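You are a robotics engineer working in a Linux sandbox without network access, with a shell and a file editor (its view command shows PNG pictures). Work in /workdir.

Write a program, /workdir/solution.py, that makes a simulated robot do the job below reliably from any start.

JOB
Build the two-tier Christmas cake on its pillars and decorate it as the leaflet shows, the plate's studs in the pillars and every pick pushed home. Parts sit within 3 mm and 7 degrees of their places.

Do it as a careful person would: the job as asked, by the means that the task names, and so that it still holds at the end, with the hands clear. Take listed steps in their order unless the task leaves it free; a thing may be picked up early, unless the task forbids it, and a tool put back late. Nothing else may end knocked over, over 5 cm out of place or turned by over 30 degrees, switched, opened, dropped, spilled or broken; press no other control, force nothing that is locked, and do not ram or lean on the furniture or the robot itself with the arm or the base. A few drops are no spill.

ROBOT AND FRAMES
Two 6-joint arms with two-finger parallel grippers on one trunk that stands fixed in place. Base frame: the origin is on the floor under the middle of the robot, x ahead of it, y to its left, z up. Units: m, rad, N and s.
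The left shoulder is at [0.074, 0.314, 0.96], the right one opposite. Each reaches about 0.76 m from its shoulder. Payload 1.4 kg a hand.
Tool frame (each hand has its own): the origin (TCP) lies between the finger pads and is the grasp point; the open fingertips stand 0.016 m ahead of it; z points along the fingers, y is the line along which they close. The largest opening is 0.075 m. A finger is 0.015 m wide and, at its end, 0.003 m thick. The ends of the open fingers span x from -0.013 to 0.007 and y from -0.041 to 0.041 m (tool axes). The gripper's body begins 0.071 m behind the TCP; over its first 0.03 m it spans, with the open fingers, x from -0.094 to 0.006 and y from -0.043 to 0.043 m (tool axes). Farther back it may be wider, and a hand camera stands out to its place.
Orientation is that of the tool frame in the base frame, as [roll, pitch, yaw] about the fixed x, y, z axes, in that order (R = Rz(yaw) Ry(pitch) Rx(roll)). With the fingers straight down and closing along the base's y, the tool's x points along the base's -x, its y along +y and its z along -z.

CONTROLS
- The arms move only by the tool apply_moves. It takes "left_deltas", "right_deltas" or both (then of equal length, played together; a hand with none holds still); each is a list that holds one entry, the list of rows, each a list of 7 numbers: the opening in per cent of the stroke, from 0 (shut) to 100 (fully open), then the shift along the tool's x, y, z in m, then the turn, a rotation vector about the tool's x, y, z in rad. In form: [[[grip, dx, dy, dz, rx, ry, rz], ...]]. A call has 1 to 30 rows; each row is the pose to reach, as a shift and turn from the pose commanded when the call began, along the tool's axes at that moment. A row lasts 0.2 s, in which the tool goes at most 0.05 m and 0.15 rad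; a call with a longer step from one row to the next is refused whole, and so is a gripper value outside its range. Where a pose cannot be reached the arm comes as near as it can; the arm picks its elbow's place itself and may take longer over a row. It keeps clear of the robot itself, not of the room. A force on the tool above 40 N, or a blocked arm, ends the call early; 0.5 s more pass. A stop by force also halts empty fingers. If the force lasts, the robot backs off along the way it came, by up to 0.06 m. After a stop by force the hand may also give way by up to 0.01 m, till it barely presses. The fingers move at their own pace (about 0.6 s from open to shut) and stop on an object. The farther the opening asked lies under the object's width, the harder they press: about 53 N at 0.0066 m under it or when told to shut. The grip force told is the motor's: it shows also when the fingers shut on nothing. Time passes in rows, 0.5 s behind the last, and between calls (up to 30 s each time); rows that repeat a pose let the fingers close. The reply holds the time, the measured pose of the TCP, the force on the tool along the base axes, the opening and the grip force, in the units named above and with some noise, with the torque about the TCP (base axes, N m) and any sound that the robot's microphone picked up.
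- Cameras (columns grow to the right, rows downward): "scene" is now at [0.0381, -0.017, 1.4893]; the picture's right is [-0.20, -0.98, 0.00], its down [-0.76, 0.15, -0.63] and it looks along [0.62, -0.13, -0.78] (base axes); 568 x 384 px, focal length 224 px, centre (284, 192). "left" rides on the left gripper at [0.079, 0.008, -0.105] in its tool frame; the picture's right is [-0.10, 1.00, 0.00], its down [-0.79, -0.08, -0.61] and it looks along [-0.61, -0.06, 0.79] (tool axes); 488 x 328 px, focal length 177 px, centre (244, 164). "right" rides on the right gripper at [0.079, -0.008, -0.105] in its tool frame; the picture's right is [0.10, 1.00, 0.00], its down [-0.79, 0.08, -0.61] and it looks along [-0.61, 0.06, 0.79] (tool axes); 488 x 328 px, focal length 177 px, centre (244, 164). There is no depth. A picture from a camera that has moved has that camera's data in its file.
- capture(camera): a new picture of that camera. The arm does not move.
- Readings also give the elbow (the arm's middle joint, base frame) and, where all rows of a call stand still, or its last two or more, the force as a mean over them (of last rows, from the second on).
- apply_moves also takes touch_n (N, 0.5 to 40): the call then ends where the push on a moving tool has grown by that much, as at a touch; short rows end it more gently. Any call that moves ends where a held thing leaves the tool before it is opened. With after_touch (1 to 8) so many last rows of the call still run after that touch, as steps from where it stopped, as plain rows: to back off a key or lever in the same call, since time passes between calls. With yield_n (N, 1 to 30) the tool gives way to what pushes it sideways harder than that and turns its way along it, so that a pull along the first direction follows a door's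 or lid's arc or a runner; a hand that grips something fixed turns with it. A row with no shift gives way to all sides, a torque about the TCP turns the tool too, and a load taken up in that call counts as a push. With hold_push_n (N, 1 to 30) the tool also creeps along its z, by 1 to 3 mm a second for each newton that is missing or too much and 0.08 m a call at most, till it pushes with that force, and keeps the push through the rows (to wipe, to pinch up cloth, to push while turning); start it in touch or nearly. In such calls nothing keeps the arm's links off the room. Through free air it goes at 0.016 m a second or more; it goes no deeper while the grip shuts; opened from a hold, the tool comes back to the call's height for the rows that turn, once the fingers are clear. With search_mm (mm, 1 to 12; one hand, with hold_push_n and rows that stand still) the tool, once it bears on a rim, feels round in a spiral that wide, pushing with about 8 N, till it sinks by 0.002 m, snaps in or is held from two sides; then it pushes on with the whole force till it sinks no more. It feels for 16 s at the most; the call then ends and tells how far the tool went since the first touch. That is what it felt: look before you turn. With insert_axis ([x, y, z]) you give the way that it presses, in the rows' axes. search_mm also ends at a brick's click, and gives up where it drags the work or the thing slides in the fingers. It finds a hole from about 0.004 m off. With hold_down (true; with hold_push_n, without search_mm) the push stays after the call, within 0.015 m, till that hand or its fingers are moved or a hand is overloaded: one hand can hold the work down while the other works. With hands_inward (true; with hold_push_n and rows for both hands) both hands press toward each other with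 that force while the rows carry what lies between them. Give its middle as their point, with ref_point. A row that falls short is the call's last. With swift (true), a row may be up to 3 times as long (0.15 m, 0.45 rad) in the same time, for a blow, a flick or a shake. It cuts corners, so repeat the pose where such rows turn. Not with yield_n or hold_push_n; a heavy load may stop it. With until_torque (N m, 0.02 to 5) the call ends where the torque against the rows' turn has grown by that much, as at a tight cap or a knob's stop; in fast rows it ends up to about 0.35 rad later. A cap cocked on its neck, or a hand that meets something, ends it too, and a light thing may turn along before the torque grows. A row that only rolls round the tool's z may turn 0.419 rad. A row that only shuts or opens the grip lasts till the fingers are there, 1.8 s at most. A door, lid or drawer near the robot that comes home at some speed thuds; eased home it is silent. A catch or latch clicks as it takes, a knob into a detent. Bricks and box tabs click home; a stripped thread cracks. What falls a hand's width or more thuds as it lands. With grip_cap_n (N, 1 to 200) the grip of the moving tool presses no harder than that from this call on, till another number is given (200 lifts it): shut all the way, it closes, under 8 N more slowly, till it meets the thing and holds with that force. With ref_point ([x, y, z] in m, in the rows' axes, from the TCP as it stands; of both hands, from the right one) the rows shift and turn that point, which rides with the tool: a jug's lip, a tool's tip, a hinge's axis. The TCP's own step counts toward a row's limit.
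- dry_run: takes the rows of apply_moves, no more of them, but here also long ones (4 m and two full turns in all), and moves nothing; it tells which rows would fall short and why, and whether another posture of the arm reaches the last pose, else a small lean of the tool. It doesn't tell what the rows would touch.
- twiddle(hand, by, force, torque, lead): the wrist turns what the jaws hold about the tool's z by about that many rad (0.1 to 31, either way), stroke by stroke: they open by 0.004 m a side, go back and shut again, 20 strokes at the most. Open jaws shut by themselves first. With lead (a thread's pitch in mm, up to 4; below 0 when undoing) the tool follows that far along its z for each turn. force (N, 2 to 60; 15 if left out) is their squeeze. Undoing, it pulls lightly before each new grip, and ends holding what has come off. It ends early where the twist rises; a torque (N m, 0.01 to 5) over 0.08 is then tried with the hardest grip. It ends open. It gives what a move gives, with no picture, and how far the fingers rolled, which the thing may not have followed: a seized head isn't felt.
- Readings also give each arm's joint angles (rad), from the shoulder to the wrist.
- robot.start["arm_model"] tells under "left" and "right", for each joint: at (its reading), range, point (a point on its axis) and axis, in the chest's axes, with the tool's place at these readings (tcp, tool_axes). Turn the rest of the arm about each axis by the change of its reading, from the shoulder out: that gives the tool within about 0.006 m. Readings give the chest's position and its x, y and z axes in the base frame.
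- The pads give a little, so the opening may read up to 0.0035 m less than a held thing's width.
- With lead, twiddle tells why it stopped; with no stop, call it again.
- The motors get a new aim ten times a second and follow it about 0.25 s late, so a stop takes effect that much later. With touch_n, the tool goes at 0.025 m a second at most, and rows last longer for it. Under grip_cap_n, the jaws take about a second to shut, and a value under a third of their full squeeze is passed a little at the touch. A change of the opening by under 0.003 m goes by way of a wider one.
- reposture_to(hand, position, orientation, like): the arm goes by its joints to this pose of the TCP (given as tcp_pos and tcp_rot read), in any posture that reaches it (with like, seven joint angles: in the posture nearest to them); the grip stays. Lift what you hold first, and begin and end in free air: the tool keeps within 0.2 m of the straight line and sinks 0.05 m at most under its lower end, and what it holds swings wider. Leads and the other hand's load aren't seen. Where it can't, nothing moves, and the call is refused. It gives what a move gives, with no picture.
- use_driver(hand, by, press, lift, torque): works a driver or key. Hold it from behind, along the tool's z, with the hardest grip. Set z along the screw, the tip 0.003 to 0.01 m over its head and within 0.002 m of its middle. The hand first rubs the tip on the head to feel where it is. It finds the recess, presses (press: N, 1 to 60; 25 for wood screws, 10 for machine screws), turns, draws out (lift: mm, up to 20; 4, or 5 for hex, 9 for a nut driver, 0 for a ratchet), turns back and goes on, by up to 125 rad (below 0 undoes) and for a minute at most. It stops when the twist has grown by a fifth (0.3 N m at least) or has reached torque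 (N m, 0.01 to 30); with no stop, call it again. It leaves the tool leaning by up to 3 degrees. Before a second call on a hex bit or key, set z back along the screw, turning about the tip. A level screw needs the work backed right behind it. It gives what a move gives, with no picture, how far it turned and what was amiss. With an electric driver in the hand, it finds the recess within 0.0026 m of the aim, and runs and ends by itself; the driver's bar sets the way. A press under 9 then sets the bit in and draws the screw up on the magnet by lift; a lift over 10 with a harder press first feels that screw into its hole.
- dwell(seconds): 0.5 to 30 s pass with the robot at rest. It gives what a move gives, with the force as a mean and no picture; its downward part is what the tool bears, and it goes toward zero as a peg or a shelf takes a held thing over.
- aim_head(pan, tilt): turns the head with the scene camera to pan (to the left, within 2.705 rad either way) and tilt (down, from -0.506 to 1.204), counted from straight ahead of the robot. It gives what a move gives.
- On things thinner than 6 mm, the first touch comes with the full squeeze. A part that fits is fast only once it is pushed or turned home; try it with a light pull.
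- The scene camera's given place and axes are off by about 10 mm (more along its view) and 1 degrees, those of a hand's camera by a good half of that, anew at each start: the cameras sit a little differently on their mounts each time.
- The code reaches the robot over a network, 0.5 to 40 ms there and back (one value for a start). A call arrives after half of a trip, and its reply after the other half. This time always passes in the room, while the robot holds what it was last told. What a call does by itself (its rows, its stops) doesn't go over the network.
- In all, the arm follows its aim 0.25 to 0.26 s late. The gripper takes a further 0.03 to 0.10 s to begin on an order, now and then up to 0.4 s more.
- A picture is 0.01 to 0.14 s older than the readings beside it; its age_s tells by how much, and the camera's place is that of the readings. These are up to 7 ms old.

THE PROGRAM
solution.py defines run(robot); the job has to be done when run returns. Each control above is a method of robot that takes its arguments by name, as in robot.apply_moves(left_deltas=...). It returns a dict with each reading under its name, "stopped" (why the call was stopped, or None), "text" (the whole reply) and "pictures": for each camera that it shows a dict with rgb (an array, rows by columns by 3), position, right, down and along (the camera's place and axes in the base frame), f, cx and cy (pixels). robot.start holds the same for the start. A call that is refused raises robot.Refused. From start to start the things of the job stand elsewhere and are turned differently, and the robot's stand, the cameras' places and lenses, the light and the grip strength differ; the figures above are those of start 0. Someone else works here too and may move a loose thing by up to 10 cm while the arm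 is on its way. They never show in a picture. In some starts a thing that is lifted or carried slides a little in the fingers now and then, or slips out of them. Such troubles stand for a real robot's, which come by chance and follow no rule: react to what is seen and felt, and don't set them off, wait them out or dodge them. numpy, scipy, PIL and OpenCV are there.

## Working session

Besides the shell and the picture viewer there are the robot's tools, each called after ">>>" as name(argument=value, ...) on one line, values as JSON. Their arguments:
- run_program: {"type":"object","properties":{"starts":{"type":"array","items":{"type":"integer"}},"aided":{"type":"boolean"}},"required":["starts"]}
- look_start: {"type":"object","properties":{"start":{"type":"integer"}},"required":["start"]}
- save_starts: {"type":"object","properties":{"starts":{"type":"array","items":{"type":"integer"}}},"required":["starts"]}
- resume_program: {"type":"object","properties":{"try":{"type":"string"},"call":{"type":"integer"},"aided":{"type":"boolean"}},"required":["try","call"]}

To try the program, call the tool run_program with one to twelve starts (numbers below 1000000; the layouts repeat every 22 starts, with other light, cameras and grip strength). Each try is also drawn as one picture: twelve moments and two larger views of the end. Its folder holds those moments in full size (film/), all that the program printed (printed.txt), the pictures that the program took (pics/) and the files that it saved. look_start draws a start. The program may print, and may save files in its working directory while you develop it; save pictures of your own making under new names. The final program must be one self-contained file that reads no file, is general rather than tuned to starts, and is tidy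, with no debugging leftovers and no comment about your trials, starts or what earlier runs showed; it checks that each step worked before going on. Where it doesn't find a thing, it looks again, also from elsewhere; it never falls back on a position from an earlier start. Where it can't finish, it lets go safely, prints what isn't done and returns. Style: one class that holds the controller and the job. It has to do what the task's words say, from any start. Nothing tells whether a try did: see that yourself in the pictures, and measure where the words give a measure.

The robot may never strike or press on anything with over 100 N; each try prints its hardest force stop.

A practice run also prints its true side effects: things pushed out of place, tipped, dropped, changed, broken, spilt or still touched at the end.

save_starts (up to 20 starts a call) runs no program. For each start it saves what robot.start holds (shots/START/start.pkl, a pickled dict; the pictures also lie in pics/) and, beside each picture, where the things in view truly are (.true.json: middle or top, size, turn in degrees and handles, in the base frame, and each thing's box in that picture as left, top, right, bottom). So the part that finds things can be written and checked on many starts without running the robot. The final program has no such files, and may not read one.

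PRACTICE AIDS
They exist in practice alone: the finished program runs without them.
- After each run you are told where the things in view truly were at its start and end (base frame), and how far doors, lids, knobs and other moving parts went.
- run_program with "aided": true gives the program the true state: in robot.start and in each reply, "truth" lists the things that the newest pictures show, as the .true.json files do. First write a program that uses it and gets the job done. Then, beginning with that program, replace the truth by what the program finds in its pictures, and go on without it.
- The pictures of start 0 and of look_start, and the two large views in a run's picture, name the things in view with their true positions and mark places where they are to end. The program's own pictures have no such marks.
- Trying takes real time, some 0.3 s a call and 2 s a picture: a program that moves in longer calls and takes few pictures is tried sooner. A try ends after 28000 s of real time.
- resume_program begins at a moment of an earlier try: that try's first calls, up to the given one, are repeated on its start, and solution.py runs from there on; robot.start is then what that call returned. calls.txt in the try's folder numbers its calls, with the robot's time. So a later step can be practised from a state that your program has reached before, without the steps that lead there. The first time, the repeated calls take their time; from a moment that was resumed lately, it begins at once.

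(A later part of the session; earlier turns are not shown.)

```bash
cd /workdir; cat src/c_pictures.py src/f_survey.py
```

```text
# ---------------------------------------------------------------- pictures

def likeness(colour, rgb):
    """How well pixels match one of the colours of the job, from 0 to 1."""
    red, green, blue = np.moveaxis(rgb + 2, -1, 0)
    warm, yellow = (red - green) / (red + green), (green - blue) / (green + blue)
    bright = np.maximum(red, green)
    if colour in ("icing", "white", "board"):
        return ramp(warm, 0.17, 0.12) * ramp(warm, -0.08, -0.04) * ramp(yellow, 0.17, 0.11) * ramp(bright, 55, 80)
    if colour == "red":
        return ramp(warm - 0.5 * yellow, 0.2, 0.32) * ramp(bright, 35, 55)
    if colour == "green":
        return ramp(warm, -0.06, -0.18)
    if colour == "gold":
        return ramp(yellow, 0.34, 0.46) * ramp(warm, 0, 0.05) * ramp(warm, 0.36, 0.3) * ramp(bright, 40, 60)
    if colour == "wood":
        return ramp(yellow - warm, 0.0, 0.04) * ramp(yellow, 0.1, 0.15) * ramp(yellow, 0.5, 0.42) * ramp(warm, 0.04, 0.08)
    return ramp(bright, 190, 150) * ramp(warm, 0.2, 0.13) * ramp(warm, -0.12, -0.06)


def border(colours, inner, outer):
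    """How much pairs of pixels look like the inside and outside of an outline; axis 0 goes with colours."""
    score = ramp(length(inner - outer), 4, 40)
    for colour in set(colours):
        rows = colours == colour
        a, b = inner[rows], outer[rows]
        lighter = (a.sum(-1) + 5) / (b.sum(-1) + 5)
        if colour == "hole":
            score[rows] *= ramp(lighter, 0.97, 0.88) * likeness("icing", b)
        elif colour == "dot":
            score[rows] *= ramp((a[..., 2] + 2) / (a[..., 0] + 2) - (b[..., 2] + 2) / (b[..., 0] + 2), -0.04, -0.15)
        elif colour == "dark":
            score[rows] *= likeness(colour, a) * np.maximum(ramp(lighter, 1.0, 0.85), 1 - likeness(colour, b))
        elif colour == "pin":
            score[rows] *= likeness("white", a) * (1 - likeness("white", b))
        elif colour == "side":
            score[rows] *= likeness("wood", a) * (1 - 0.5 * likeness("wood", b))
        elif colour == "wood":
            score[rows] *= likeness(colour, a) * ramp(lighter, 1.0, 1.15)
        else:
            inside, outside = likeness(colour, a), likeness(colour, b)
            unblurred = likeness(colour, np.maximum(1.5 * a - 0.5 * b, 0)) if colour in ("gold", "green", "red") else 0
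            score[rows] *= np.maximum(inside * (1 - 0.5 * outside), 0.4 * unblurred * (1 - outside))
    return score


def pixels(view, points):
    return points[..., :2] / np.maximum(points[..., 2:], MM) * view.focal + view.centre


def rays(view, uv):
    directions = np.c_[(uv - view.centre) / view.focal, np.ones(len(uv))]
    return directions / length(directions)[:, None]


def sample(view, uv, method=cv2.INTER_CUBIC):
    return cv2.remap(view.image, uv.astype("f4"), None, method, borderMode=cv2.BORDER_REPLICATE)


def in_view(view, uv, margin=3):
    return ((uv > margin) & (uv < np.array(view.image.shape[1::-1]) - 1 - margin)).all(-1)


def cast(directions, scene):
    """Distance and colour of what camera rays meet first; scene lists (solids, pose before the camera)."""
    nearest, colours = np.full(len(directions), np.inf), np.full(len(directions), "", "U8")
    for solids, T in scene:
        eye, local = inverse(T)[:3, 3], directions @ T[:3, :3]
        for body in solids:
            to_middle = body.middle - eye
            along = local @ to_middle
            rows = np.flatnonzero((to_middle @ to_middle - along ** 2 < body.radius ** 2) & (along > -body.radius))
            if len(rows):
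                rate = local[rows] @ body.planes[:, :3].T + 1e-12
                meets = -(body.planes[:, :3] @ eye + body.planes[:, 3]) / rate
                enters = np.where(rate < 0, meets, 0).max(1)
                hit = (enters > 0.03) & (enters < np.minimum(np.where(rate > 0, meets, np.inf).min(1), nearest[rows]))
                nearest[rows[hit]], colours[rows[hit]] = enters[hit], body.colour
    return nearest, colours


def outline(view, solids, T, others):
    """Points along the visible outline of a thing, in its own frame, with their normals in the picture."""
    found = [np.zeros((0, 7))]
    for index, body in enumerate(solids):
        seen = place(T, body.points)
        if not body.traced or seen[:, 2].min() < 5 * MM:
            continue
        uv = pixels(view, seen)
        first = cv2.convexHull(uv.astype("f4"), returnPoints=False)[:, 0]
        second = np.roll(first, -1)
        sides = uv[second] - uv[first]
        spans = length(sides) + 1e-9
        ends = np.r_[0, np.cumsum(spans)]
        count = int(np.clip(ends[-1] / 2.5, 6, 260))
        marks = (np.arange(count) + 0.5) * ends[-1] / count
        k = np.searchsorted(ends, marks) - 1
        share = (marks - ends[k]) / spans[k]
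        near, far = (1 - share) / seen[first[k], 2], share / seen[second[k], 2]
        points = (body.points[first[k]].T * near + body.points[second[k]].T * far) / (near + far)
        depth = np.full(count, abs(cv2.contourArea(uv[first].astype("f4"))) / ends[-1] * 1.5)
        found.append(np.c_[points.T, sides[k, 1] / spans[k], -sides[k, 0] / spans[k], np.full(count, index), depth])
    found = np.vstack(found)
    found = found[in_view(view, pixels(view, place(T, found[:, :3])))]
    seen = place(T, found[:, :3])
    uv, normals, distance = pixels(view, seen), found[:, 3:5], length(seen)
    colours = np.array([solids[int(index)].colour for index in found[:, 5]], "U8")
    probes = np.vstack([rays(view, uv + gap * normals) for gap in (-np.minimum(found[:, 6:], 1.0), 0.1, 1.5)])
    own, shown = (column.reshape(3, -1) for column in cast(probes, [(solids, T)]))
    blocked = cast(probes, others)[0].reshape(3, -1).min(0)
    keep = ((shown[0] == colours) & (shown[1:] != colours).all(0) & (blocked > distance - 6 * MM)
            & (own.min(0) > distance - 25 * MM))
    return Record(points=found[keep, :3], normals=normals[keep], colours=colours[keep], depths=found[keep, 6])


def find_edges(view, uv, line, reach):
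    """The offset along each normal to the best edge within reach, and the trust in it."""
    steps = np.arange(-reach - 3, reach + 3.01, 0.5)
    probes = uv[:, None] + steps[:, None] * line.normals[:, None]
    tangents = line.normals[:, None, ::-1] * [1, -1]
    profile = sum(sample(view, probes + side * tangents) for side in (-0.8, 0, 0.8)) / 3
    slope = length(gaussian_filter1d(profile, 1.3, axis=1, order=1))
    peaks = (slope >= np.roll(slope, 1, 1)) & (slope > np.roll(slope, -1, 1)) & (abs(steps) <= reach)
    fitness = border(line.colours, np.roll(profile, 3, 1), np.roll(profile, -3, 1)) * peaks * in_view(view, probes, 2)
    rows = np.arange(len(uv))
    best = np.clip((fitness * np.exp(-0.5 * (steps / reach) ** 2)).argmax(1), 1, len(steps) - 2)
    before, peak, after = (slope[rows, best + side] for side in (-1, 0, 1))
    fraction = np.clip((before - after) / np.minimum(before - 2 * peak + after, -1e-6), -1, 1)
    return steps[best] + 0.25 * fraction, ramp(fitness[rows, best], 0.03, 0.4)


def pixel_motion(view, T, points):
    """How the pixels of a thing's points move with a twist of the thing."""
    seen = place(T, points)
    lens = np.zeros((len(points), 2, 3))
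    lens[:, 0, 0] = lens[:, 1, 1] = 1
    lens[:, :, 2] = -seen[:, :2] / seen[:, 2:]
    linear = (lens * view.focal / seen[:, 2, None, None]) @ T[:3, :3]
    return np.concatenate([linear, np.cross(points[:, None], linear)], 2)


def rate_moves(view, line, uv, step):
    """How well an outline fits the picture at each of its places uv (points by places), tried step pixels apart."""
    gap = np.clip(np.minimum(step, line.depths), 1.2, 8)[:, None, None] * line.normals[:, None]
    inner, outer = (sample(view, uv + side * gap, cv2.INTER_LINEAR) for side in (-1, 1))
    return (border(line.colours, inner, outer) * in_view(view, uv)).mean(0)


def thinned(line, count):
    rows = np.random.default_rng(0).permutation(len(line.points))[:count]
    return Record(**{key: column[rows] for key, column in vars(line).items()})


def scan(view, pieces, level, reach):
    """The best rating and shift of pieces (solids, pose before the camera) moved up to reach along the axes level."""
    lines = [outline(view, solids, T, []) for solids, T in pieces]
    for line, (_, T) in zip(lines, pieces):
        line.points = place(T, line.points)
    line = Record(**{key: np.concatenate([vars(line)[key] for line in lines]) for key in vars(lines[0])})
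    if len(line.points) < 8:
        return 0.0, np.zeros(2)
    line = thinned(line, 80)
    step = np.clip(np.median(line.depths) / 2, 1.5, 5)
    count = int(reach * view.focal / line.points[:, 2].mean() / step) + 1
    marks = np.linspace(-reach, reach, 2 * min(count, 25) + 1)
    shifts = np.array(list(product(marks, marks)))
    ratings = rate_moves(view, line, pixels(view, line.points[:, None] + shifts @ level.T), step)
    return ratings.max(), shifts[ratings.argmax()]


def search_outline(view, line, T, spread):
    """The likeliest twist of a thing under a wide prior, by repeated sampling about the best guesses."""
    random = np.random.default_rng(0)
    line, root = thinned(line, 90), np.linalg.cholesky(spread)
    uv, motion = pixels(view, place(T, line.points)), pixel_motion(view, T, line.points)
    guesses = random.normal(size=(2000, 6)) * 1.3
    for _ in range(5):
        moves = (motion @ root @ guesses.T).transpose(0, 2, 1)
        scatter = np.median((moves * line.normals[:, None]).sum(2).std(1))
        fitness = rate_moves(view, line, uv[:, None] + moves, 0.6 * scatter) - 0.008 * (guesses ** 2).sum(1)
        best = guesses[np.argsort(-fitness)[:15]]
        noise = random.multivariate_normal(np.zeros(6), 0.5 * np.cov(best.T), 600)
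        guesses = np.vstack([best, best[random.integers(15, size=600)] + noise])
    return root @ best[:4].mean(0)


def fit_outline(view, solids, T, others, spread):
    """Fits a thing expected at T before the camera, with the twist covariance spread, to the picture."""
    line = outline(view, solids, T, others)
    if len(line.points) < 8:
        return None
    across = np.einsum("ni,nij->nj", line.normals, pixel_motion(view, T, line.points))
    unsure = np.percentile(np.sqrt(((across @ spread) * across).sum(1)), 80)
    twist = np.r_[search_outline(view, line, T, spread) if unsure > 1.3 else np.zeros(6), 0.0]
    prior = np.zeros((7, 7))
    prior[:6, :6], prior[6, 6] = np.linalg.inv(spread), 1 / 0.15 ** 2  # the last unknown is the blur's bias
    for reach in (4.0, 2.5, 2.0) if unsure > 1.3 else (2.5, 2.0):
        guess = T @ from_twist(twist)
        if unsure > 1.3:
            line = outline(view, solids, guess, others)
            if len(line.points) < 8:
                return None
        uv = pixels(view, place(guess, line.points))
        offsets, trust = find_edges(view, uv, line, reach)
        slopes = np.einsum("ni,nij->nj", line.normals, pixel_motion(view, guess, line.points))
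        slopes = np.c_[slopes, np.ones(len(uv))]
        measured = offsets + slopes[:, :6] @ twist[:6]
        for scale in (reach / 2, reach / 3, reach / 4, reach / 4):
            misses = measured - slopes @ twist
            weights = trust / (1 + (misses / scale) ** 2) ** 1.5 / 0.5 ** 2
            information = slopes.T @ (slopes * weights[:, None])
            twist = np.linalg.solve(information + prior, slopes.T @ (weights * measured))
    agrees = trust * (abs(measured - slopes @ twist) < 0.8)
    faint = np.isin(line.colours, ("pin", "dot"))
    if not faint.any() or agrees[faint].mean() < 0.7:  # such outlines count only where they show well
        agrees = agrees[~faint]
    if len(agrees) < 8:
        return None
    after = np.linalg.inv(np.linalg.inv(information + prior)[:6, :6])
    return Record(information=after - prior[:6, :6], pull=after @ twist[:6], twist=twist[:6], support=agrees.mean(),
                  count=len(agrees), surprise=np.sqrt(twist[:6] @ prior[:6, :6] @ twist[:6]))


def paint(view, solids, T):
    """A picture that numbers the solids from 1, as they would show at T before the camera."""
    canvas = np.zeros(view.evidence.shape[1:], "u1")
    for index in np.argsort([-place(T, body.middle)[2] for body in solids]).tolist():
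        uv = pixels(view, place(T, solids[index].points))
        cv2.fillConvexPoly(canvas, cv2.convexHull(np.int32(16 * uv)), index + 1, shift=4)
    return canvas


def cropped(view, point, radius):
    """The evidence round a point; pixels in which a known thing stands before it do not count."""
    seen = place(view.from_world, point)
    half = int(1.5 * radius * view.focal / seen[2]) + 4
    left, top = np.clip(pixels(view, seen).astype(int) - half, 0, np.array(view.depth.shape[::-1]) - 1)
    window = np.s_[..., top:top + 2 * half, left:left + 2 * half]
    return Record(evidence=view.evidence[window] * (view.depth[window] > length(seen) - 0.02), focal=view.focal,
                  centre=view.centre - (left, top), from_world=view.from_world)


def search_pose(views, solids, point):
    """The pose near point, however turned, in which solids cover most of the evidence in the views."""
    random, points = np.random.default_rng(0), skin([body for body in solids if body.colour != "pin"])
    middle, radius = points.mean(0), length(points - points.mean(0)).max()
    views = [cropped(view, point, radius + 0.025) for view in views]

    def rated(T):
        rating = sum(np.take_along_axis(view.evidence, paint(view, solids, view.from_world @ T @ pose(-middle))[None], 0).sum()
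                     for view in views)
        return Record(T=T, rating=rating)

    def climb(best, tries, size):
        for twist in random.normal(size=(tries, 6)) * spread(4, 15) * size:
            best = max(best, rated(best.T @ from_twist(twist * (random.random(6) < 0.5))), key=lambda guess: guess.rating)
        return best

    guesses = [rated(pose(point, turn)) for turn in Rotation.random(500, random_state=0).as_matrix()]
    for count, tries, size in ((40, 40, 1), (12, 100, 0.7), (4, 200, 0.35)):
        guesses = [climb(guess, tries, size) for guess in sorted(guesses, key=lambda guess: -guess.rating)[:count]]
    return max(guesses, key=lambda guess: guess.rating).T @ pose(-middle)

    # ------------------------------------------------------------ finding things

    def furnish(self):
        """Enters the things of the job, as yet far off the table."""
        self.add("table", None, pose(TABLE_Z * UP), np.zeros(6), furniture(0.25))
        for count, name in enumerate(STANDING):
            self.add(name, None, pose((2 + count, 0, TABLE_Z + STANDING[name] * MM)), np.zeros(6), MODELS[name])
        for name, (x, y, z, yaw) in BLOCK_HOLES.items():
            self.add(name, "block", upright(np.array([x, y, z]) * MM, yaw * DEG), spread((0.7, 0.7, 0.3), (1, 1, 2)),
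                     MODELS[kind_of(name)])

    def stand(self, name):
        """Takes a thing that is lost to be standing on the table, for the next survey to find."""
        x, y, _ = self.world(name)[:3, 3]
        self.things[name].solids = MODELS[name]
        self.reset(name, None, pose((x, y, TABLE_Z + STANDING[name] * MM)), spread((15, 15, 0.2), 0.05))

    def locate(self, view, name):
        """Finds a standing thing where it was, else near there, else anywhere on the table."""
        T = self.world(name)
        if self.observe(view, name, 0.75):
            return True
        turns = np.arange(-180, 180, 15) * DEG if name == "block" else np.zeros(1)
        near = [T @ pose(turn=turn * UP) for turn in turns if abs(turn) < 65 * DEG]
        anywhere = [upright((x, y, T[2, 3]), turn) for x in (0.47, 0.69) for y in np.arange(-0.44, 0.45, 0.22) for turn in turns]
        return self.search(view, name, near, 0.115) or self.search(view, name, anywhere, 0.115)

    def survey(self):
        """With the arms out of the way, finds all that stands on the table; the head turns for what is missing."""
        for hand in HANDS:
            self.park(hand)
        missing = [name for name in STANDING if self.things[name].parent is None]
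        for pan, tilt in ((0, 0.9), (0.35, 1.0), (-0.35, 1.0), (0, 0.7)):
            self.take_reading(self.robot.aim_head(pan=pan, tilt=tilt))
            view = self.picture("scene")
            missing = [name for name in missing if not self.locate(view, name)]
            if not missing:
                return self.measure_edge(view)
        raise Trouble(f"the {missing[0]} cannot be found")

    def measure_edge(self, view):
        """Finds the table's near edge on the right, where the picture grows lighter from the floor to the top."""
        xs = np.arange(0.2, 0.46, 0.004)
        grid = np.array([[(x, y, TABLE_Z) for x in xs] for y in np.linspace(-0.35, -0.05, 21)])
        light = np.median(sample(view, pixels(view, place(inverse(self.world(view.camera)), grid)))[..., 0], axis=0)
        self.table_edge = xs[gaussian_filter1d(light, 1.5, order=1).argmax()]
        self.things["table"].solids = furniture(self.table_edge - 0.02)

    def see(self, names, *cameras):
        """Looks, twice if need be, and insists on finding the named things."""
        for _ in range(2):
            found = self.look(*cameras)
            names = [name for name in names if name not in found]
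            if not names:
                return
            for name in names:
                self.loosen(name, spread(4, 5) if self.things[name].parent else spread((5, 5, 0.5), (0, 0, 3)))
        self.lost = names[0]
        raise Trouble(f"the {names[0]} is not seen where it should be")
```

```bash
cd /workdir; cat src/d_filter.py
```

```text
class Trouble(Exception):
    """A step did not go as it should."""


class CakeBuilder:
    """The estimate of the scene, the control of the arms and the job."""

    def __init__(self, robot):
        self.robot = robot
        self.things, self.seated = {}, {}
        self.lost = self.cradled = self.table_edge = None
        self.covariance = np.zeros((0, 0))
        self.arms = {hand: self.make_arm(hand) for hand in HANDS}
        self.add("head", None, pose(), np.zeros(6))
        self.add("scene camera", "head", pose(), spread((8, 8, 12), 1.0))
        for hand, arm in self.arms.items():
            self.add(hand + " arm", None, pose(), np.r_[JOINT_ERROR, JOINT_PLAY])
            self.things[hand + " arm"].hand = hand
            self.add(hand, hand + " arm", pose((-MM, 0, -4 * MM)), spread(2.5, 0.3))
            self.add(hand + " camera", hand, arm.mount, spread((4, 4, 6.5), 0.45))
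        self.take_reading(robot.start)

    # ------------------------------------------------------------ arms

    def make_arm(self, hand):
        start = self.robot.start
        model, chest = start["arm_model"][hand], pose(start["chest position"], np.transpose(start["chest axes"]))
        axes = np.array(model["axis"])[JOINTS] @ chest[:3, :3].T
        tool = pose(model["tcp"], Rotation.from_matrix(np.transpose(model["tool_axes"])).as_matrix())
        read = self.read_pose(start, hand)
        return Record(home=np.array(model["at"])[JOINTS], limits=np.array(model["range"])[JOINTS], tool=chest @ tool,
                      points=place(chest, np.array(model["point"])[JOINTS]), axes=axes / length(axes)[:, None],
                      mount=inverse(read) @ self.camera_pose(start["pictures"][hand]), command=read, grip=100.0,
                      joints=np.array(start[hand + "_joint angles"])[JOINTS], errors=np.zeros(12), opening=None,
                      bias=np.zeros(6), sense=np.zeros(6), push=np.zeros(3), load=None)

    @staticmethod
    def read_pose(reply, hand):
        return pose(reply[hand + "_tcp_pos"], Rotation.from_euler("xyz", reply[hand + "_tcp_rot"]).as_matrix())

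    @staticmethod
    def camera_pose(picture):
        axes = np.c_[picture["right"], picture["down"], picture["along"]]
        return pose(picture["position"], Rotation.from_matrix(axes).as_matrix())

    def chain(self, hand, joints):
        """The tool's pose at these joint angles, and each joint's point and axis."""
        arm, T, points, axes = self.arms[hand], np.eye(4), [], []
        for point, axis, angle in zip(arm.points, arm.axes, joints - arm.home):
            points.append(place(T, point))
            axes.append(T[:3, :3] @ axis)
            R = rotation(axis * angle)
            T = T @ pose(point - R @ point, R)
        return T @ arm.tool, np.array(points), np.array(axes)

    def solve(self, hand, goal, joints, error=0.0):
        """Joint angles near the given ones that, off by error, bring the tool to goal, and the distance left."""
        limits = self.arms[hand].limits
        for _ in range(40):
            T, points, axes = self.chain(hand, joints + error)
            miss = np.r_[goal[:3, 3] - T[:3, 3], 0.3 * rotation_vector(goal @ inverse(T))]
            if length(miss) < 1e-5:
                break
            slopes = np.vstack([np.cross(axes, T[:3, 3] - points).T, 0.3 * axes.T])
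            step = np.linalg.solve(slopes.T @ slopes + 1e-5 * np.eye(6), slopes.T @ miss)
            joints = np.clip(joints + step * min(1, 0.4 / abs(step).max()), *limits.T)
        return joints, length(miss)

    def joint_error(self, hand):
        return self.arms[hand].errors.reshape(2, 6).sum(0)

    def true_chain(self, hand):
        return self.chain(hand, self.arms[hand].joints + self.joint_error(hand))

    def take_reading(self, reply):
        self.reading = reply
        for hand, arm in self.arms.items():
            joints = np.array(reply[hand + "_joint angles"])[JOINTS]
            self.note_joints(hand, (joints + self.solve(hand, self.read_pose(reply, hand), joints)[0]) / 2)
            if reply[hand + "_opening"] != arm.opening:
                arm.opening = reply[hand + "_opening"]
                self.things[hand].solids = hand_solids(round(arm.opening / MM, 1))

    def note_joints(self, hand, joints):
        """Follows the arm's readings; the play in a joint is drawn anew as far as that joint has moved."""
        arm = self.arms[hand]
        kept = np.exp(-np.maximum(abs(joints - arm.joints) - 0.001, 0) / 0.02)
        arm.joints = joints
        arm.errors[6:] *= kept
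        rows = self.things[hand + " arm"].rows[6:]
        self.covariance[rows] *= kept[:, None]
        self.covariance[:, rows] *= kept
        self.covariance[rows, rows] += (1 - kept ** 2) * JOINT_PLAY ** 2

    # ------------------------------------------------------------ the filter

    def add(self, name, parent, T, sigmas, solids=()):
        rows = len(self.covariance) + np.arange(len(sigmas))
        self.covariance = np.pad(self.covariance, (0, len(sigmas)))
        self.things[name] = Record(rows=rows, solids=solids, hand=None, error=MODEL_ERROR)
        self.reset(name, parent, T, sigmas)

    def reset(self, name, parent, T, sigmas):
        """Forgets what was known of a thing and takes it to be at T on parent."""
        thing = self.things[name]
        thing.parent, thing.T = parent, T
        self.covariance[thing.rows] = self.covariance[:, thing.rows] = 0
        self.loosen(name, sigmas)

    def loosen(self, name, sigmas, frame=None):
        """Grows less sure of a thing's pose; sigmas go by its own axes or by those of another frame."""
        rows = self.things[name].rows
        root = np.diag(sigmas) if frame is None else adjoint(inverse(self.world(name)) @ frame) * sigmas
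        self.covariance[np.ix_(rows, rows)] += root @ root.T

    def world(self, name):
        if name is None:
            return np.eye(4)
        thing = self.things[name]
        return self.true_chain(thing.hand)[0] if thing.hand else self.world(thing.parent) @ thing.T

    def sensitivity(self, name):
        """How a thing's twist in the base frame depends on the filter's state."""
        if name is None:
            return np.zeros((6, len(self.covariance)))
        thing = self.things[name]
        slopes = self.sensitivity(thing.parent)
        if thing.hand:
            _, points, axes = self.true_chain(thing.hand)
            slopes[:, thing.rows] = np.tile(np.vstack([np.cross(points, axes).T, axes.T]), 2)
        else:
            slopes[:, thing.rows] = adjoint(self.world(name))
        return slopes

    def relative(self, name, other):
        """How a thing's twist against another, in its own frame, depends on the filter's state."""
        return adjoint(inverse(self.world(name))) @ (self.sensitivity(name) - self.sensitivity(other))

    def attach(self, name, parent):
        """From now on the thing moves with parent."""
        thing = self.things[name]
        change = np.eye(len(self.covariance))
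        change[thing.rows] = self.relative(name, parent)
        self.covariance = change @ self.covariance @ change.T
        thing.parent, thing.T = parent, inverse(self.world(parent)) @ self.world(name)

    def doubt(self, name, other):
        """The covariance of a thing's twist against another.

        The outline of a small thing says little about its distance or its lean, as any flaw of its model mimics them.
        """
        slopes, thing = self.relative(name, other), self.things[name]
        sight = (inverse(self.world(name)) @ self.world(other))[:3, 3]
        vague = np.block([[np.outer(sight, sight), np.zeros((3, 3))], [np.zeros((3, 3)), np.eye(3)]])
        flaw = VAGUE.get(kind_of(name), 0) if other.endswith("camera") else 0
        return slopes @ self.covariance @ slopes.T + np.diag(thing.error ** 2) + flaw ** 2 * vague

    def correct(self, name, other, information, pull):
        """Takes in a measurement of a thing's twist against another, given in information form."""
        before = self.doubt(name, other)
        after = np.linalg.inv(np.linalg.inv(before) + information)
        gain = self.covariance @ self.relative(name, other).T @ np.linalg.inv(before)
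        self.covariance -= gain @ (before - after) @ gain.T
        self.covariance = (self.covariance + self.covariance.T) / 2
        step = gain @ after @ pull
        for thing in self.things.values():
            if thing.hand:
                self.arms[thing.hand].errors += step[thing.rows]
            else:
                thing.T = thing.T @ from_twist(step[thing.rows])

    def constrain(self, name, other, T, sigmas):
        """Takes in that a thing lies at T on another."""
        twist = to_twist(inverse(self.world(name)) @ self.world(other) @ T)
        self.correct(name, other, np.diag(sigmas ** -2.0), twist / sigmas ** 2)

    def family(self, name):
        """A thing and all that it carries."""
        return [name] + [kin for other, thing in self.things.items() if thing.parent == name for kin in self.family(other)]

    # ------------------------------------------------------------ seeing

    def picture(self, camera):
        return self.make_view(camera, self.robot.capture(camera=camera)["pictures"][camera])

    def make_view(self, camera, picture):
        T = self.camera_pose(picture)
        if camera == "scene":
            self.things["head"].T = T
        else:
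            arm = self.arms[camera]
            self.note_joints(camera, self.solve(camera, T @ inverse(arm.mount), arm.joints)[0])
        return Record(camera=camera + " camera", image=picture["rgb"].astype("f4"), focal=picture["f"],
                      centre=np.array([picture["cx"], picture["cy"]]) - 0.5)

    def fit(self, view, name):
        """Fits a thing's outline about its expected pose; None if it should not show in this view."""
        to_camera = inverse(self.world(view.camera))
        others = [(thing.solids, to_camera @ self.world(other)) for other, thing in self.things.items()
                  if other != name and thing.solids]
        return fit_outline(view, self.things[name].solids, to_camera @ self.world(name), others,
                           self.doubt(name, view.camera))

    def observe(self, view, name, support):
        """True if the thing was found and taken in, False if it is missing, None if it cannot be told."""
        result = self.fit(view, name)
        if result is None:
            return None
        if result.support < support or result.surprise > 7:
            return False
        self.correct(name, view.camera, result.information, result.pull)
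        return True

    def search(self, view, name, guesses, reach):
        """Looks for a standing thing within reach of the guessed poses and takes it in if it is there."""
        thing, to_camera, kin = self.things[name], inverse(self.world(view.camera)), self.family(name)
        carried = [(self.things[other].solids, inverse(self.world(name)) @ self.world(other)) for other in kin[1:]]
        marks = [body for body in thing.solids if body.colour in ("hole", "dot")]
        saved = self.covariance.copy(), thing.T

        def ranked(solids, guesses, reach):
            rows = []
            for T in guesses:
                pieces = [(bodies, to_camera @ T @ own) for bodies, own in [(solids, np.eye(4)), *carried]]
                rating, shift = scan(view, pieces, to_camera[:3, :2], reach)
                rows.append((rating, shifted(T, [*shift, 0])))
            return sorted(rows, key=lambda row: -row[0])

        def tried(T):
            self.reset(name, None, T, spread((6, 6, 0.2), (0.05, 0.05, 5)))
            return self.fit(view, name) or Record(support=0)

        free = [row for row in ranked(thing.solids, guesses, reach)
                if self.gap(place(row[1], [0.01 * UP]), (*kin, "table")) > 0.03]
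        if not free:
            return False
        T = max(free[:4], key=lambda row: row[0] + tried(row[1]).support)[1]
        result = tried(T)
        if result.support and len(marks) > 1:
            turns = [T @ from_twist(result.twist) @ pose(turn=turn * DEG * UP) for turn in range(-60, 60, 3)]
            result = tried(upright(T[:3, 3], yaw_of(ranked(marks, turns, 1.5 * MM)[0][1])))
        if result.support < 0.6:
            self.covariance, thing.T = saved
            return False
        self.loosen(name, spread((50, 50, 0), (0, 0, 10)))
        self.correct(name, view.camera, result.information, result.pull)
        return True

    def align(self, view):
        """Brings a camera roughly into line with all that stands before it, taken as one body."""
        to_camera = inverse(self.world(view.camera))
        roots = [name for name in STANDING if self.things[name].parent is None]
        nearest = min(roots, key=lambda name: length((to_camera @ self.world(name))[:3, 3] - (0, 0, 0.2)))
        solids = [moved(body, inverse(self.world(nearest)) @ self.world(name))
                  for root in roots for name in self.family(root) for body in self.things[name].solids]
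        others = [(self.things[name].solids, to_camera @ self.world(name)) for hand in HANDS for name in self.family(hand)]
        result = fit_outline(view, solids, to_camera @ self.world(nearest), others, 1.5 * self.doubt(nearest, view.camera))
        self.notes += ' ALL:%d/%.2f/%.1f' % (result.count, result.support, result.surprise) if result else ''
        if result and result.support > 0.4:
            self.correct(nearest, view.camera, result.information / 60, result.pull / 60)

    def take_in(self, view):
        """Fits all things to a picture, the clear ones first; tells for those in view whether they were found."""
        hand, found = view.camera.split()[0], {}
        if hand in HANDS and self.arms[hand].opening > 0.01:
            self.observe(view, hand, 0.6)
        self.align(view)
        names = [*STANDING, *([OTHER[hand]] if hand in HANDS else []), *BLOCK_HOLES]
        for support in (0.7, 0.5):
            found.update({name: self.observe(view, name, support) for name in names})
            names = [name for name in names if found[name] is False]
        return found

    def reconsider(self, name, views):
        """Tries whether all views agree on a thing some way off its expected pose; if not, nothing changes."""
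        covariance, poses = self.covariance.copy(), [thing.T for thing in self.things.values()]
        errors = [arm.errors.copy() for arm in self.arms.values()]
        self.loosen(name, spread(3.5, 4))
        if all(self.observe(view, name, 0.6) for view in views):
            return True
        self.covariance = covariance
        for thing, T in zip(self.things.values(), poses):
            thing.T = T
        for arm, old in zip(self.arms.values(), errors):
            arm.errors = old
        return False

    def look(self, *cameras):
        """Takes a picture with each camera; tells which things were found in any of them."""
        views = [self.picture(camera) for camera in cameras]
        results = [self.take_in(view) for view in views]
        found = {name for result in results for name in result if result[name]}
        for name in filter(None, (arm.load for arm in self.arms.values())):
            if any(result[name] is False for result in results) and self.reconsider(name, views):
                found.add(name)
        return found
```

```bash
cd /workdir; cat src/e_motion.py; cat dev/harness.py /tmp/t7.py /tmp/t11.py
```

```text
    # ------------------------------------------------------------ moving

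    def reach(self, hand, goal):
        """Motor angles that put the hand truly at goal, and about how much farther the arm could go there."""
        arm = self.arms[hand]
        flange = goal @ inverse(self.things[hand].T)
        outward = place(flange, (0, 0, -0.19)) - arm.points[0]
        if length(outward) > 0.62:
            return None, -1.0
        near = np.array([-np.arctan2(outward[1], outward[0]), 0.6, 1.5, 0.2, np.pi / 2, 0])
        motors, miss = self.solve(hand, flange, near, self.joint_error(hand))
        if miss > 1e-4:
            return None, -1.0
        _, shoulder, elbow, wrist, *_ = self.chain(hand, motors)[1]
        stretch = length(elbow - shoulder) + length(wrist - elbow) - length(wrist - shoulder)
        return motors, min(stretch, 0.1 * (abs(arm.limits.T - motors).min() - 0.03))

    def joints_for(self, hand, goal, spare=8 * MM):
        motors, left = self.reach(hand, goal)
        return motors if left > spare else None

    def hand_at(self, hand, motors):
        return self.chain(hand, motors + self.joint_error(hand))[0] @ self.things[hand].T

    def command(self, tracks, **options):
        """Sends each hand's list of poses as rows; False if some were out of reach."""
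        rows, short, before = [], [], [self.arms[hand].command for hand in tracks]
        for poses in zip(*tracks.values()):
            steps = np.array([to_twist(inverse(A) @ B) for A, B in zip(before, poses)])
            count = int(max(length(steps[:, :3]).max() / 0.048, length(steps[:, 3:]).max() / 0.14)) + 1
            rows += [[A @ from_twist(step * (k + 1) / count) for A, step in zip(before, steps)] for k in range(count)]
            before = poses
        for first in range(0, len(rows), 30):
            deltas = {}
            for hand, poses in zip(tracks, zip(*rows[first:first + 30])):
                arm = self.arms[hand]
                deltas[hand + "_deltas"] = [[[arm.grip, *to_twist(inverse(arm.command) @ T).tolist()] for T in poses]]
                arm.command = poses[-1]
            self.take_reading(self.robot.apply_moves(**deltas, **options))
            stop = self.reading["stopped"]
            if stop:
                self.restate(HANDS)
                raise Trouble(f"the robot was {stop}")
            short += [hand for hand in tracks if f"{hand} hand out of reach" in self.reading["text"]]
        self.restate(set(short))
        return not short

    def restate(self, hands):
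        """Tells arms outright to stay where they are, since rows count from a command that the robot has changed."""
        for hand in hands:
            arm = self.arms[hand]
            arm.command = self.chain(hand, np.clip(arm.joints + self.lead(hand, arm.joints), *arm.limits.T))[0]
            turn = Rotation.from_matrix(arm.command[:3, :3]).as_euler("xyz")
            try:
                self.take_reading(self.robot.reposture_to(hand=hand, position=arm.command[:3, 3].tolist(),
                                                          orientation=turn.tolist(), like=self.reading[hand + "_joint angles"]))
            except self.robot.Refused:
                self.tell('REPOSTURE REFUSED', hand)
                arm.command = self.chain(hand, arm.joints)[0]

    def lead(self, hand, joints):
        """How far the motors' aims must be ahead of the soft joints, for their sag, their friction and the hand's push."""
        arm = self.arms[hand]
        T, points, axes = self.chain(hand, joints)
        return arm.bias + arm.sense * JOINT_FRICTION + np.cross(axes, T[:3, 3] - points) @ arm.push / JOINT_STIFFNESS

    def leading(self, hand, path):
        """Poses to command so that the joints go along path."""
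        arm, poses = self.arms[hand], []
        old_lead = self.solve(hand, arm.command, arm.joints)[0] - arm.joints
        shares = np.r_[eased(6), np.ones(len(path))]
        for joints, step, share in zip(path, np.diff([arm.joints, *path], axis=0), shares):
            arm.sense = np.clip(arm.sense + step / 0.001, -1, 1)
            poses.append(self.chain(hand, joints + share * self.lead(hand, joints) + (1 - share) * old_lead)[0])
        return poses + poses[-1:] * 3

    def follow(self, paths, learn=0.7):
        """Takes the motors along their paths and learns a share of what they fall short by."""
        if self.command({hand: self.leading(hand, path) for hand, path in paths.items()}):
            for hand, path in paths.items():
                arm = self.arms[hand]
                arm.bias = np.clip(arm.bias + learn * (path[-1] - arm.joints), -MOST_BIAS, MOST_BIAS)

    def relax(self, hand):
        """Stops pushing."""
        self.follow({hand: [self.arms[hand].joints] * 6}, 0.0)

    def track(self, hand, poses):
        """Motor angles that take the hand truly through poses."""
        path, near = [], self.arms[hand].joints
        for T in poses:
            near, miss = self.solve(hand, T @ inverse(self.things[hand].T), near, self.joint_error(hand))
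            if miss > 3 * MM:
                raise Trouble(f"the {hand} hand cannot reach that far")
            path.append(near)
        return path

    def slide(self, hand, goal, step=0.015, learn=0.7):
        """Moves straight to goal; returns how far the hand stays from it."""
        self.follow({hand: self.track(hand, between(self.world(hand), goal, step))}, learn)
        return goal[:3, 3] - self.world(hand)[:3, 3]

    def withdraw(self, hand, shift):
        """Moves by a shift along the hand's own axes, and toward the shoulder if it would end out of reach."""
        joints = self.raised(hand, self.world(hand) @ pose(shift), 0)
        if joints is None:
            raise Trouble(f"the {hand} hand cannot draw back")
        self.slide(hand, self.hand_at(hand, joints))

    def creep(self, hand, goal, step, way=-UP, most=7 * MM, point=(0, 0, 0)):
        """Takes a point of the hand along way to its goal in steps that each correct the last.

        False if the hand is held back by more than most.
        """
        arm = self.arms[hand]
        lag = way @ (arm.command - self.world(hand))[:3, 3]
        left = way @ (place(goal, point) - place(self.world(hand), point))
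        marks = np.linspace(left, 0, max(int(abs(left) / step), 2) + 2)
        for mark, next_mark in zip(marks, marks[1:]):
            here = self.world(hand)
            shift = (mark - next_mark) * way + 0.5 * (place(goal, point) - mark * way - place(here, point))
            axes = rotation(0.3 * rotation_vector(goal @ inverse(here))) @ arm.command[:3, :3]
            self.command({hand: [pose(place(arm.command, point) + shift - axes @ point, axes)]})
            if way @ (arm.command - self.world(hand))[:3, 3] > lag + most:
                return False
        return True

    def set_grip(self, hand, opening, force=None):
        """Opens or shuts the fingers to a width in m."""
        arm = self.arms[hand]
        arm.grip = float(np.clip(opening / 0.075 * 100, 0, 100))
        self.command({hand: [arm.command] * (8 if force else 2)}, **({"grip_cap_n": force} if force else {}))

    # ------------------------------------------------------------ keeping clear

    def gap(self, points, skip, most=0.04):
        for name, thing in self.things.items():
            if thing.solids and name not in skip:
                most = distance_to(thing.solids, place(inverse(self.world(name)), points), most)
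        return most

    def hand_points(self, hand, loaded=True):
        arm = self.arms[hand]
        points = hand_skin(round(arm.opening / MM))
        if arm.load and loaded:
            return np.vstack([points, place(self.things[arm.load].T, part_skin(kind_of(arm.load)))])
        return points

    def room(self, hand, T, skip=()):
        """The free room round a hand and its load if the hand were at T."""
        return self.gap(place(T, self.hand_points(hand)), (hand, self.arms[hand].load, *skip))

    def raised(self, hand, T, height):
        """Motor angles for the hand above T, drawn toward the shoulder as far as that needs."""
        inward = (self.arms[hand].points[0] - T[:3, 3]) * [1, 1, 0]
        for pull in np.arange(0, 0.2, 0.02):
            joints = self.joints_for(hand, shifted(T, max(height - T[2, 3], 0) * UP + pull * inward / length(inward)))
            if joints is not None:
                return joints
        return None

    def shares(self, hand, first, second):
        """Shares of the way between two sets of motor angles, one for each row."""
        span = length((self.hand_at(hand, second) - self.hand_at(hand, first))[:3, 3])
        return eased(6 + int(max(span, 0.3 * abs(second - first).max()) / 0.028))

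    def ways(self, hand, start, end):
        """Paths between two sets of motor angles, the lowest first. A load is carried in a flat arc if it can be."""
        middle, shares = (start + end) / 2, self.shares(hand, start, end)[:, None]
        straight, T = start + shares * (end - start), self.hand_at(hand, middle)
        yield list(straight)
        for rise, pull in product(np.arange(0, 0.09, 0.015), (0, 0.03, 0.06)) if self.arms[hand].load else ():
            top = self.joints_for(hand, shifted(T, polar(-pull, self.outward(hand, T[:3, 3]), rise)))
            if top is not None:
                yield list(straight + (4 * shares * (1 - shares)) ** 0.6 * (top - middle))
        for height in (0.9, 0.94, 0.98, 1.02, 1.06, 1.1, 1.15):
            corners = [start, *(self.raised(hand, self.hand_at(hand, joints), height) for joints in (start, end)), end]
            if all(joints is not None for joints in corners):
                yield [first + share * (second - first) for first, second in zip(corners, corners[1:])
                       if second is end or abs(second - first).max() > 0.003 for share in self.shares(hand, first, second)]

    def route(self, hand, goal, skip):
        """Motor angles along the lowest way to goal that keeps clear of everything, or None."""
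        end, enough = self.joints_for(hand, goal, 2 * MM), 0.018 if self.arms[hand].load else 0.03
        if end is None:
            raise Trouble(f"the {hand} hand cannot reach that far")
        ends = [(T[:3, 3], self.room(hand, T, skip) - 3 * MM) for T in (self.world(hand), goal)]
        best = Record(path=None, lack=enough / 2)
        for path in self.ways(hand, self.arms[hand].joints, end):
            lack = 0
            for T in (self.hand_at(hand, joints) for joints in path):
                wanted = min(enough, *(room + 0.2 * length(T[:3, 3] - point) for point, room in ends))
                lack = max(lack, wanted - self.room(hand, T, skip))
                if lack > best.lack:
                    break
            if lack < best.lack:
                best = Record(path=path, lack=lack)
            if lack <= 0:
                break
        return best.path

    def apart(self, hand, T, other_pose):
        """The room between a hand at T and the other hand at other_pose."""
        return distance_to(hand_solids(60), place(inverse(other_pose) @ T, self.hand_points(hand)), 0.06)

    def travel(self, hand, goal, first=True):
        """Goes to goal on a clear way; a hand that goes first has the other one make room for it."""
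        other = OTHER[hand]
        path = self.route(hand, goal, HANDS if first else ())
        if path is None:
            raise Trouble(f"there is no clear way for the {hand} hand")
        if first and min(self.apart(hand, self.hand_at(hand, joints), self.world(other)) for joints in path) < 0.04:
            self.park(other)
        self.follow({hand: path})

    def outward(self, hand, point):
        """The bearing of a point from the arm's base."""
        x, y, _ = point - self.arms[hand].points[0]
        return np.arctan2(y, x)

    def park(self, hand):
        side = SIDE[hand]
        T = pose((0.3, 0.52 * side, 1.04), hand_axes(0.7 * side, 25 * DEG))
        if length((T - self.world(hand))[:3, 3]) > 0.04:
            self.travel(hand, T, False)

    def vantages(self, hand, point, tilts, swings):
        """Free poses from which a hand's camera looks at point, the nearest first; it is swung outward by swings."""
        side, mount = SIDE[hand], self.things[hand + " camera"].T[:3, 3]
        for distance, tilt, swing in product((0.22, 0.26, 0.3, 0.36), tilts, swings):
            bearing, rise = self.outward(hand, point) - side * swing * DEG, (72 - tilt) * DEG
            axes = hand_axes(bearing + side * np.sign(swing) * 30 * DEG, tilt * DEG)
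            T = pose(point + distance * polar(-np.cos(rise), bearing, np.sin(rise)) - axes @ mount, axes)
            if self.joints_for(hand, T) is not None and self.room(hand, T) > 0.03:
                yield T

    def watch(self, hand, point, busy=()):
        """Brings a hand's camera to look across at point, clear of the other hand's poses listed in busy."""
        for T in self.vantages(hand, point, (30, 38, 46, 54), (40, 25, 10)):
            if all(self.apart(hand, T, other_pose) > 0.045 for other_pose in busy):
                return self.travel(hand, T, False)
        return self.park(hand)
import os, pickle, time
np.set_printoptions(precision=1, suppress=True, linewidth=200, formatter={'float': lambda x: '%.1f' % x})
TRUE = {'large fruit cake': 'cake', 'separator plate': 'plate', 'small fruit cake': 'small cake', 'pillar block': 'block',
        'cake pillar': 'pillar', 'holly pick': 'holly', 'sugar fir tree': 'tree', 'snowflake topper': 'snowflake'}


class Spy:
    def __init__(s, robot): s.r = robot; s.start = robot.start; s.Refused = robot.Refused; s.calls = 0; s.truth = robot.start.get('truth'); s.log = []
    def __getattr__(s, n):
        def call(**k):
            s.calls += 1
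            r = getattr(s.r, n)(**k)
            if 'truth' in r: s.truth = r['truth']
            if r.get('stopped'): open('log.txt', 'a').write('c%d == STOPPED %s\n' % (s.calls, r['stopped']))
            t = r.get('text', '')
            for l in t.splitlines():
                if 'reach' in l or 'short' in l: open('log.txt', 'a').write('c%d == REACH %s\n' % (s.calls, l[:200]))
            if n == 'reposture_to': open('log.txt', 'a').write('c%d == reposture\n' % s.calls)
            for w in ('sound', 'click', 'thud', 'hear'):
                if w in t:
                    open('log.txt', 'a').write('c%d == SOUND %s\n' % (s.calls, [l for l in t.splitlines() if w in l])); break
            s.log.append((n, k, r))
            return r
        return call


def draw(b, view, fits={}, k=3):
    im = cv2.resize((255 * (view.image / 255) ** .8)[..., ::-1].astype('u1'), None, fx=k, fy=k, interpolation=cv2.INTER_CUBIC)
    C = inverse(b.world(view.camera))
    for name, t in b.things.items():
        if not t.solids: continue
        others = [(x.solids, C @ b.world(o)) for o, x in b.things.items() if o != name and x.solids]
        l = outline(view, t.solids, C @ b.world(name), others)
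        for u in pixels(view, place(C @ b.world(name), l.points)): cv2.circle(im, tuple(((u + .5) * k).astype(int)), 1, (255, 0, 0), -1)
    return im[::-1, ::-1] if view.camera != 'scene camera' else im


class Dev(CakeBuilder):
    verbose = False
    def __init__(s, robot):
        s.shots = 0; s.notes = ''; s.states = []
        super().__init__(Spy(robot))
    def make_view(s, camera, picture):
        s.view = super().make_view(camera, picture); return s.view
    def fit(s, view, name):
        r = super().fit(view, name)
        if r is not None: s.notes += ' %s:%d/%.2f/%.1f' % (name.replace(' ', ''), r.count, r.support, r.surprise)
        return r
    def observe(s, view, name, support):
        r = super().observe(view, name, support)
        if r is False: s.notes += '!'
        return r
    def picture(s, c):
        v = super().picture(c); v.raw = s.robot.log[-1][2]['pictures'][c]; v.truth = s.robot.truth; v.call = s.robot.calls; s.robot.log = []
        return v
    def record(s, view):
        if not hasattr(view, 'raw') or hasattr(view, 'done'): return
        s.flush(); view.done = True; s.pending = view
        s.states.append((pickle.dumps(({n: (t.parent, t.T, t.rows) for n, t in s.things.items()}, s.covariance, s.arms)), view.camera[:-7], view.raw, view.truth))
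    def take_in(s, view):
        s.record(view); return super().take_in(view)
    def locate(s, view, name):
        s.record(view); return super().locate(view, name)
    def flush(s):
        if getattr(s, 'pending', None) is None: return
        open('fits.txt', 'a').write('#%d c%d %s%s\n' % (s.shots, s.pending.call, s.pending.camera[:-7], s.notes))
        s.shots += 1; s.pending = None; s.notes = ''
    def look(s, *cameras):
        r = super().look(*cameras); s.flush(); return r
    def truth_of(s, name):
        T = s.world(name); c = [t for t in s.robot.truth or [] if name.startswith(TRUE.get(t['name'], '?'))]
        if not c: return 'unseen'
        t = min(c, key=lambda t: length(np.array(t['centre']) - T[:3, 3]))
        P = np.vstack([x.points for x in s.things[name].solids]); mid = (P.max(0) + P.min(0)) / 2
        return 'true %s tilt %s yaw %s | est %s lean %.1f yaw %.0f' % (t['centre'], t['tilt'], t['yaw'], ' '.join('%.4f' % v for v in place(T, mid)), lean_of(T) / DEG, yaw_of(T) / DEG)
    def felt(s, h):
        a = s.arms[h]; return (s.solve(h, a.command, a.joints)[0] - a.joints) * 1e3
    def save(s): pickle.dump(s.states, open('states.pkl', 'wb'))
    def say(s, *a): open('log.txt', 'a').write('#%d c%d ' % (s.shots, s.robot.calls) + ' '.join('%.1f' % x if isinstance(x, float) else str(x) for x in a) + '\n')
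    def tell(s, *a): s.say('==', *a)
    def checkpoint(s, tag):
        s.flush(); d = {k: v for k, v in vars(s).items() if k not in ('robot', 'states', 'view', 'pending')}
        pickle.dump((s.robot.calls, d), open('ck_%s.pkl' % tag, 'wb')); s.say('checkpoint', tag)


def resumed(robot, blob):
    import base64, zlib
    calls, d = pickle.loads(zlib.decompress(base64.b85decode(blob)))
    b = Dev.__new__(Dev); vars(b).update(d); b.robot = Spy(robot); b.robot.calls = calls; b.states = []; b.shots = 0
    for n, t in b.things.items():
        if kind_of(n) in MODELS: t.solids = MODELS[kind_of(n)]
        t.error = MODEL_ERROR
    b.take_reading(robot.start)
    return b
def run(robot):
    b = Dev(robot)
    try:
        b.work()
        b.tell('END', [n for n in ("plate", "small cake", *BLOCK_HOLES) if n not in b.seated], b.reading['time'])
    finally:
        b.flush(); b.save()
class Dropper(Dev):
    def enter(s, plan):
        k = kind_of(plan.name)
        if k in s.todrop:
            s.todrop.remove(k); h = plan.hand
            path = s.route(h, s.over_hole(plan, 20), HANDS)
            if min(s.apart(h, s.hand_at(h, j), s.world(OTHER[h])) for j in path) < 0.04: s.park(OTHER[h])
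            n = int(s.rnd.uniform(0.25, 0.75) * len(path))
            s.follow({h: path[:n]})
            s.tell('DROP', plan.name, s.world(plan.name)[:3, 3] * 1e3)
            s.set_grip(h, 0.05); s.set_grip(h, 0, 15)
            raise Trouble('dropped')
        return super().enter(plan)


def run(robot):
    b = Dropper(robot)
    b.rnd = np.random.default_rng(int(robot.start['left_tcp_pos'][0] * 1e6 + robot.start['right_tcp_pos'][1] * 1e4) % 100000)
    b.todrop = ['tree', 'holly']
    try:
        b.furnish(); b.persist(b.size_up)
        for kind, hole in (('holly', HOLLY_HOLES[int(b.rnd.integers(3))]), ('tree', CENTRE_HOLE)):
            b.checkpoint(kind)
            try:
                b.persist(b.fill, kind, 'cake', pose(hole * MM)); b.tell('DONE', kind, b.reading['time'])
            except Trouble as e:
                b.tell('GAVE UP', kind, e, b.reading['time'])
                for hand, arm in b.arms.items():
                    if arm.load: b.put_down(hand)
                for n in b.fallen(): b.reset(n, 'block', pose((5, 0, 0)), spread(1, 1))
                b.lost = None
    finally:
        b.flush(); b.save()
```

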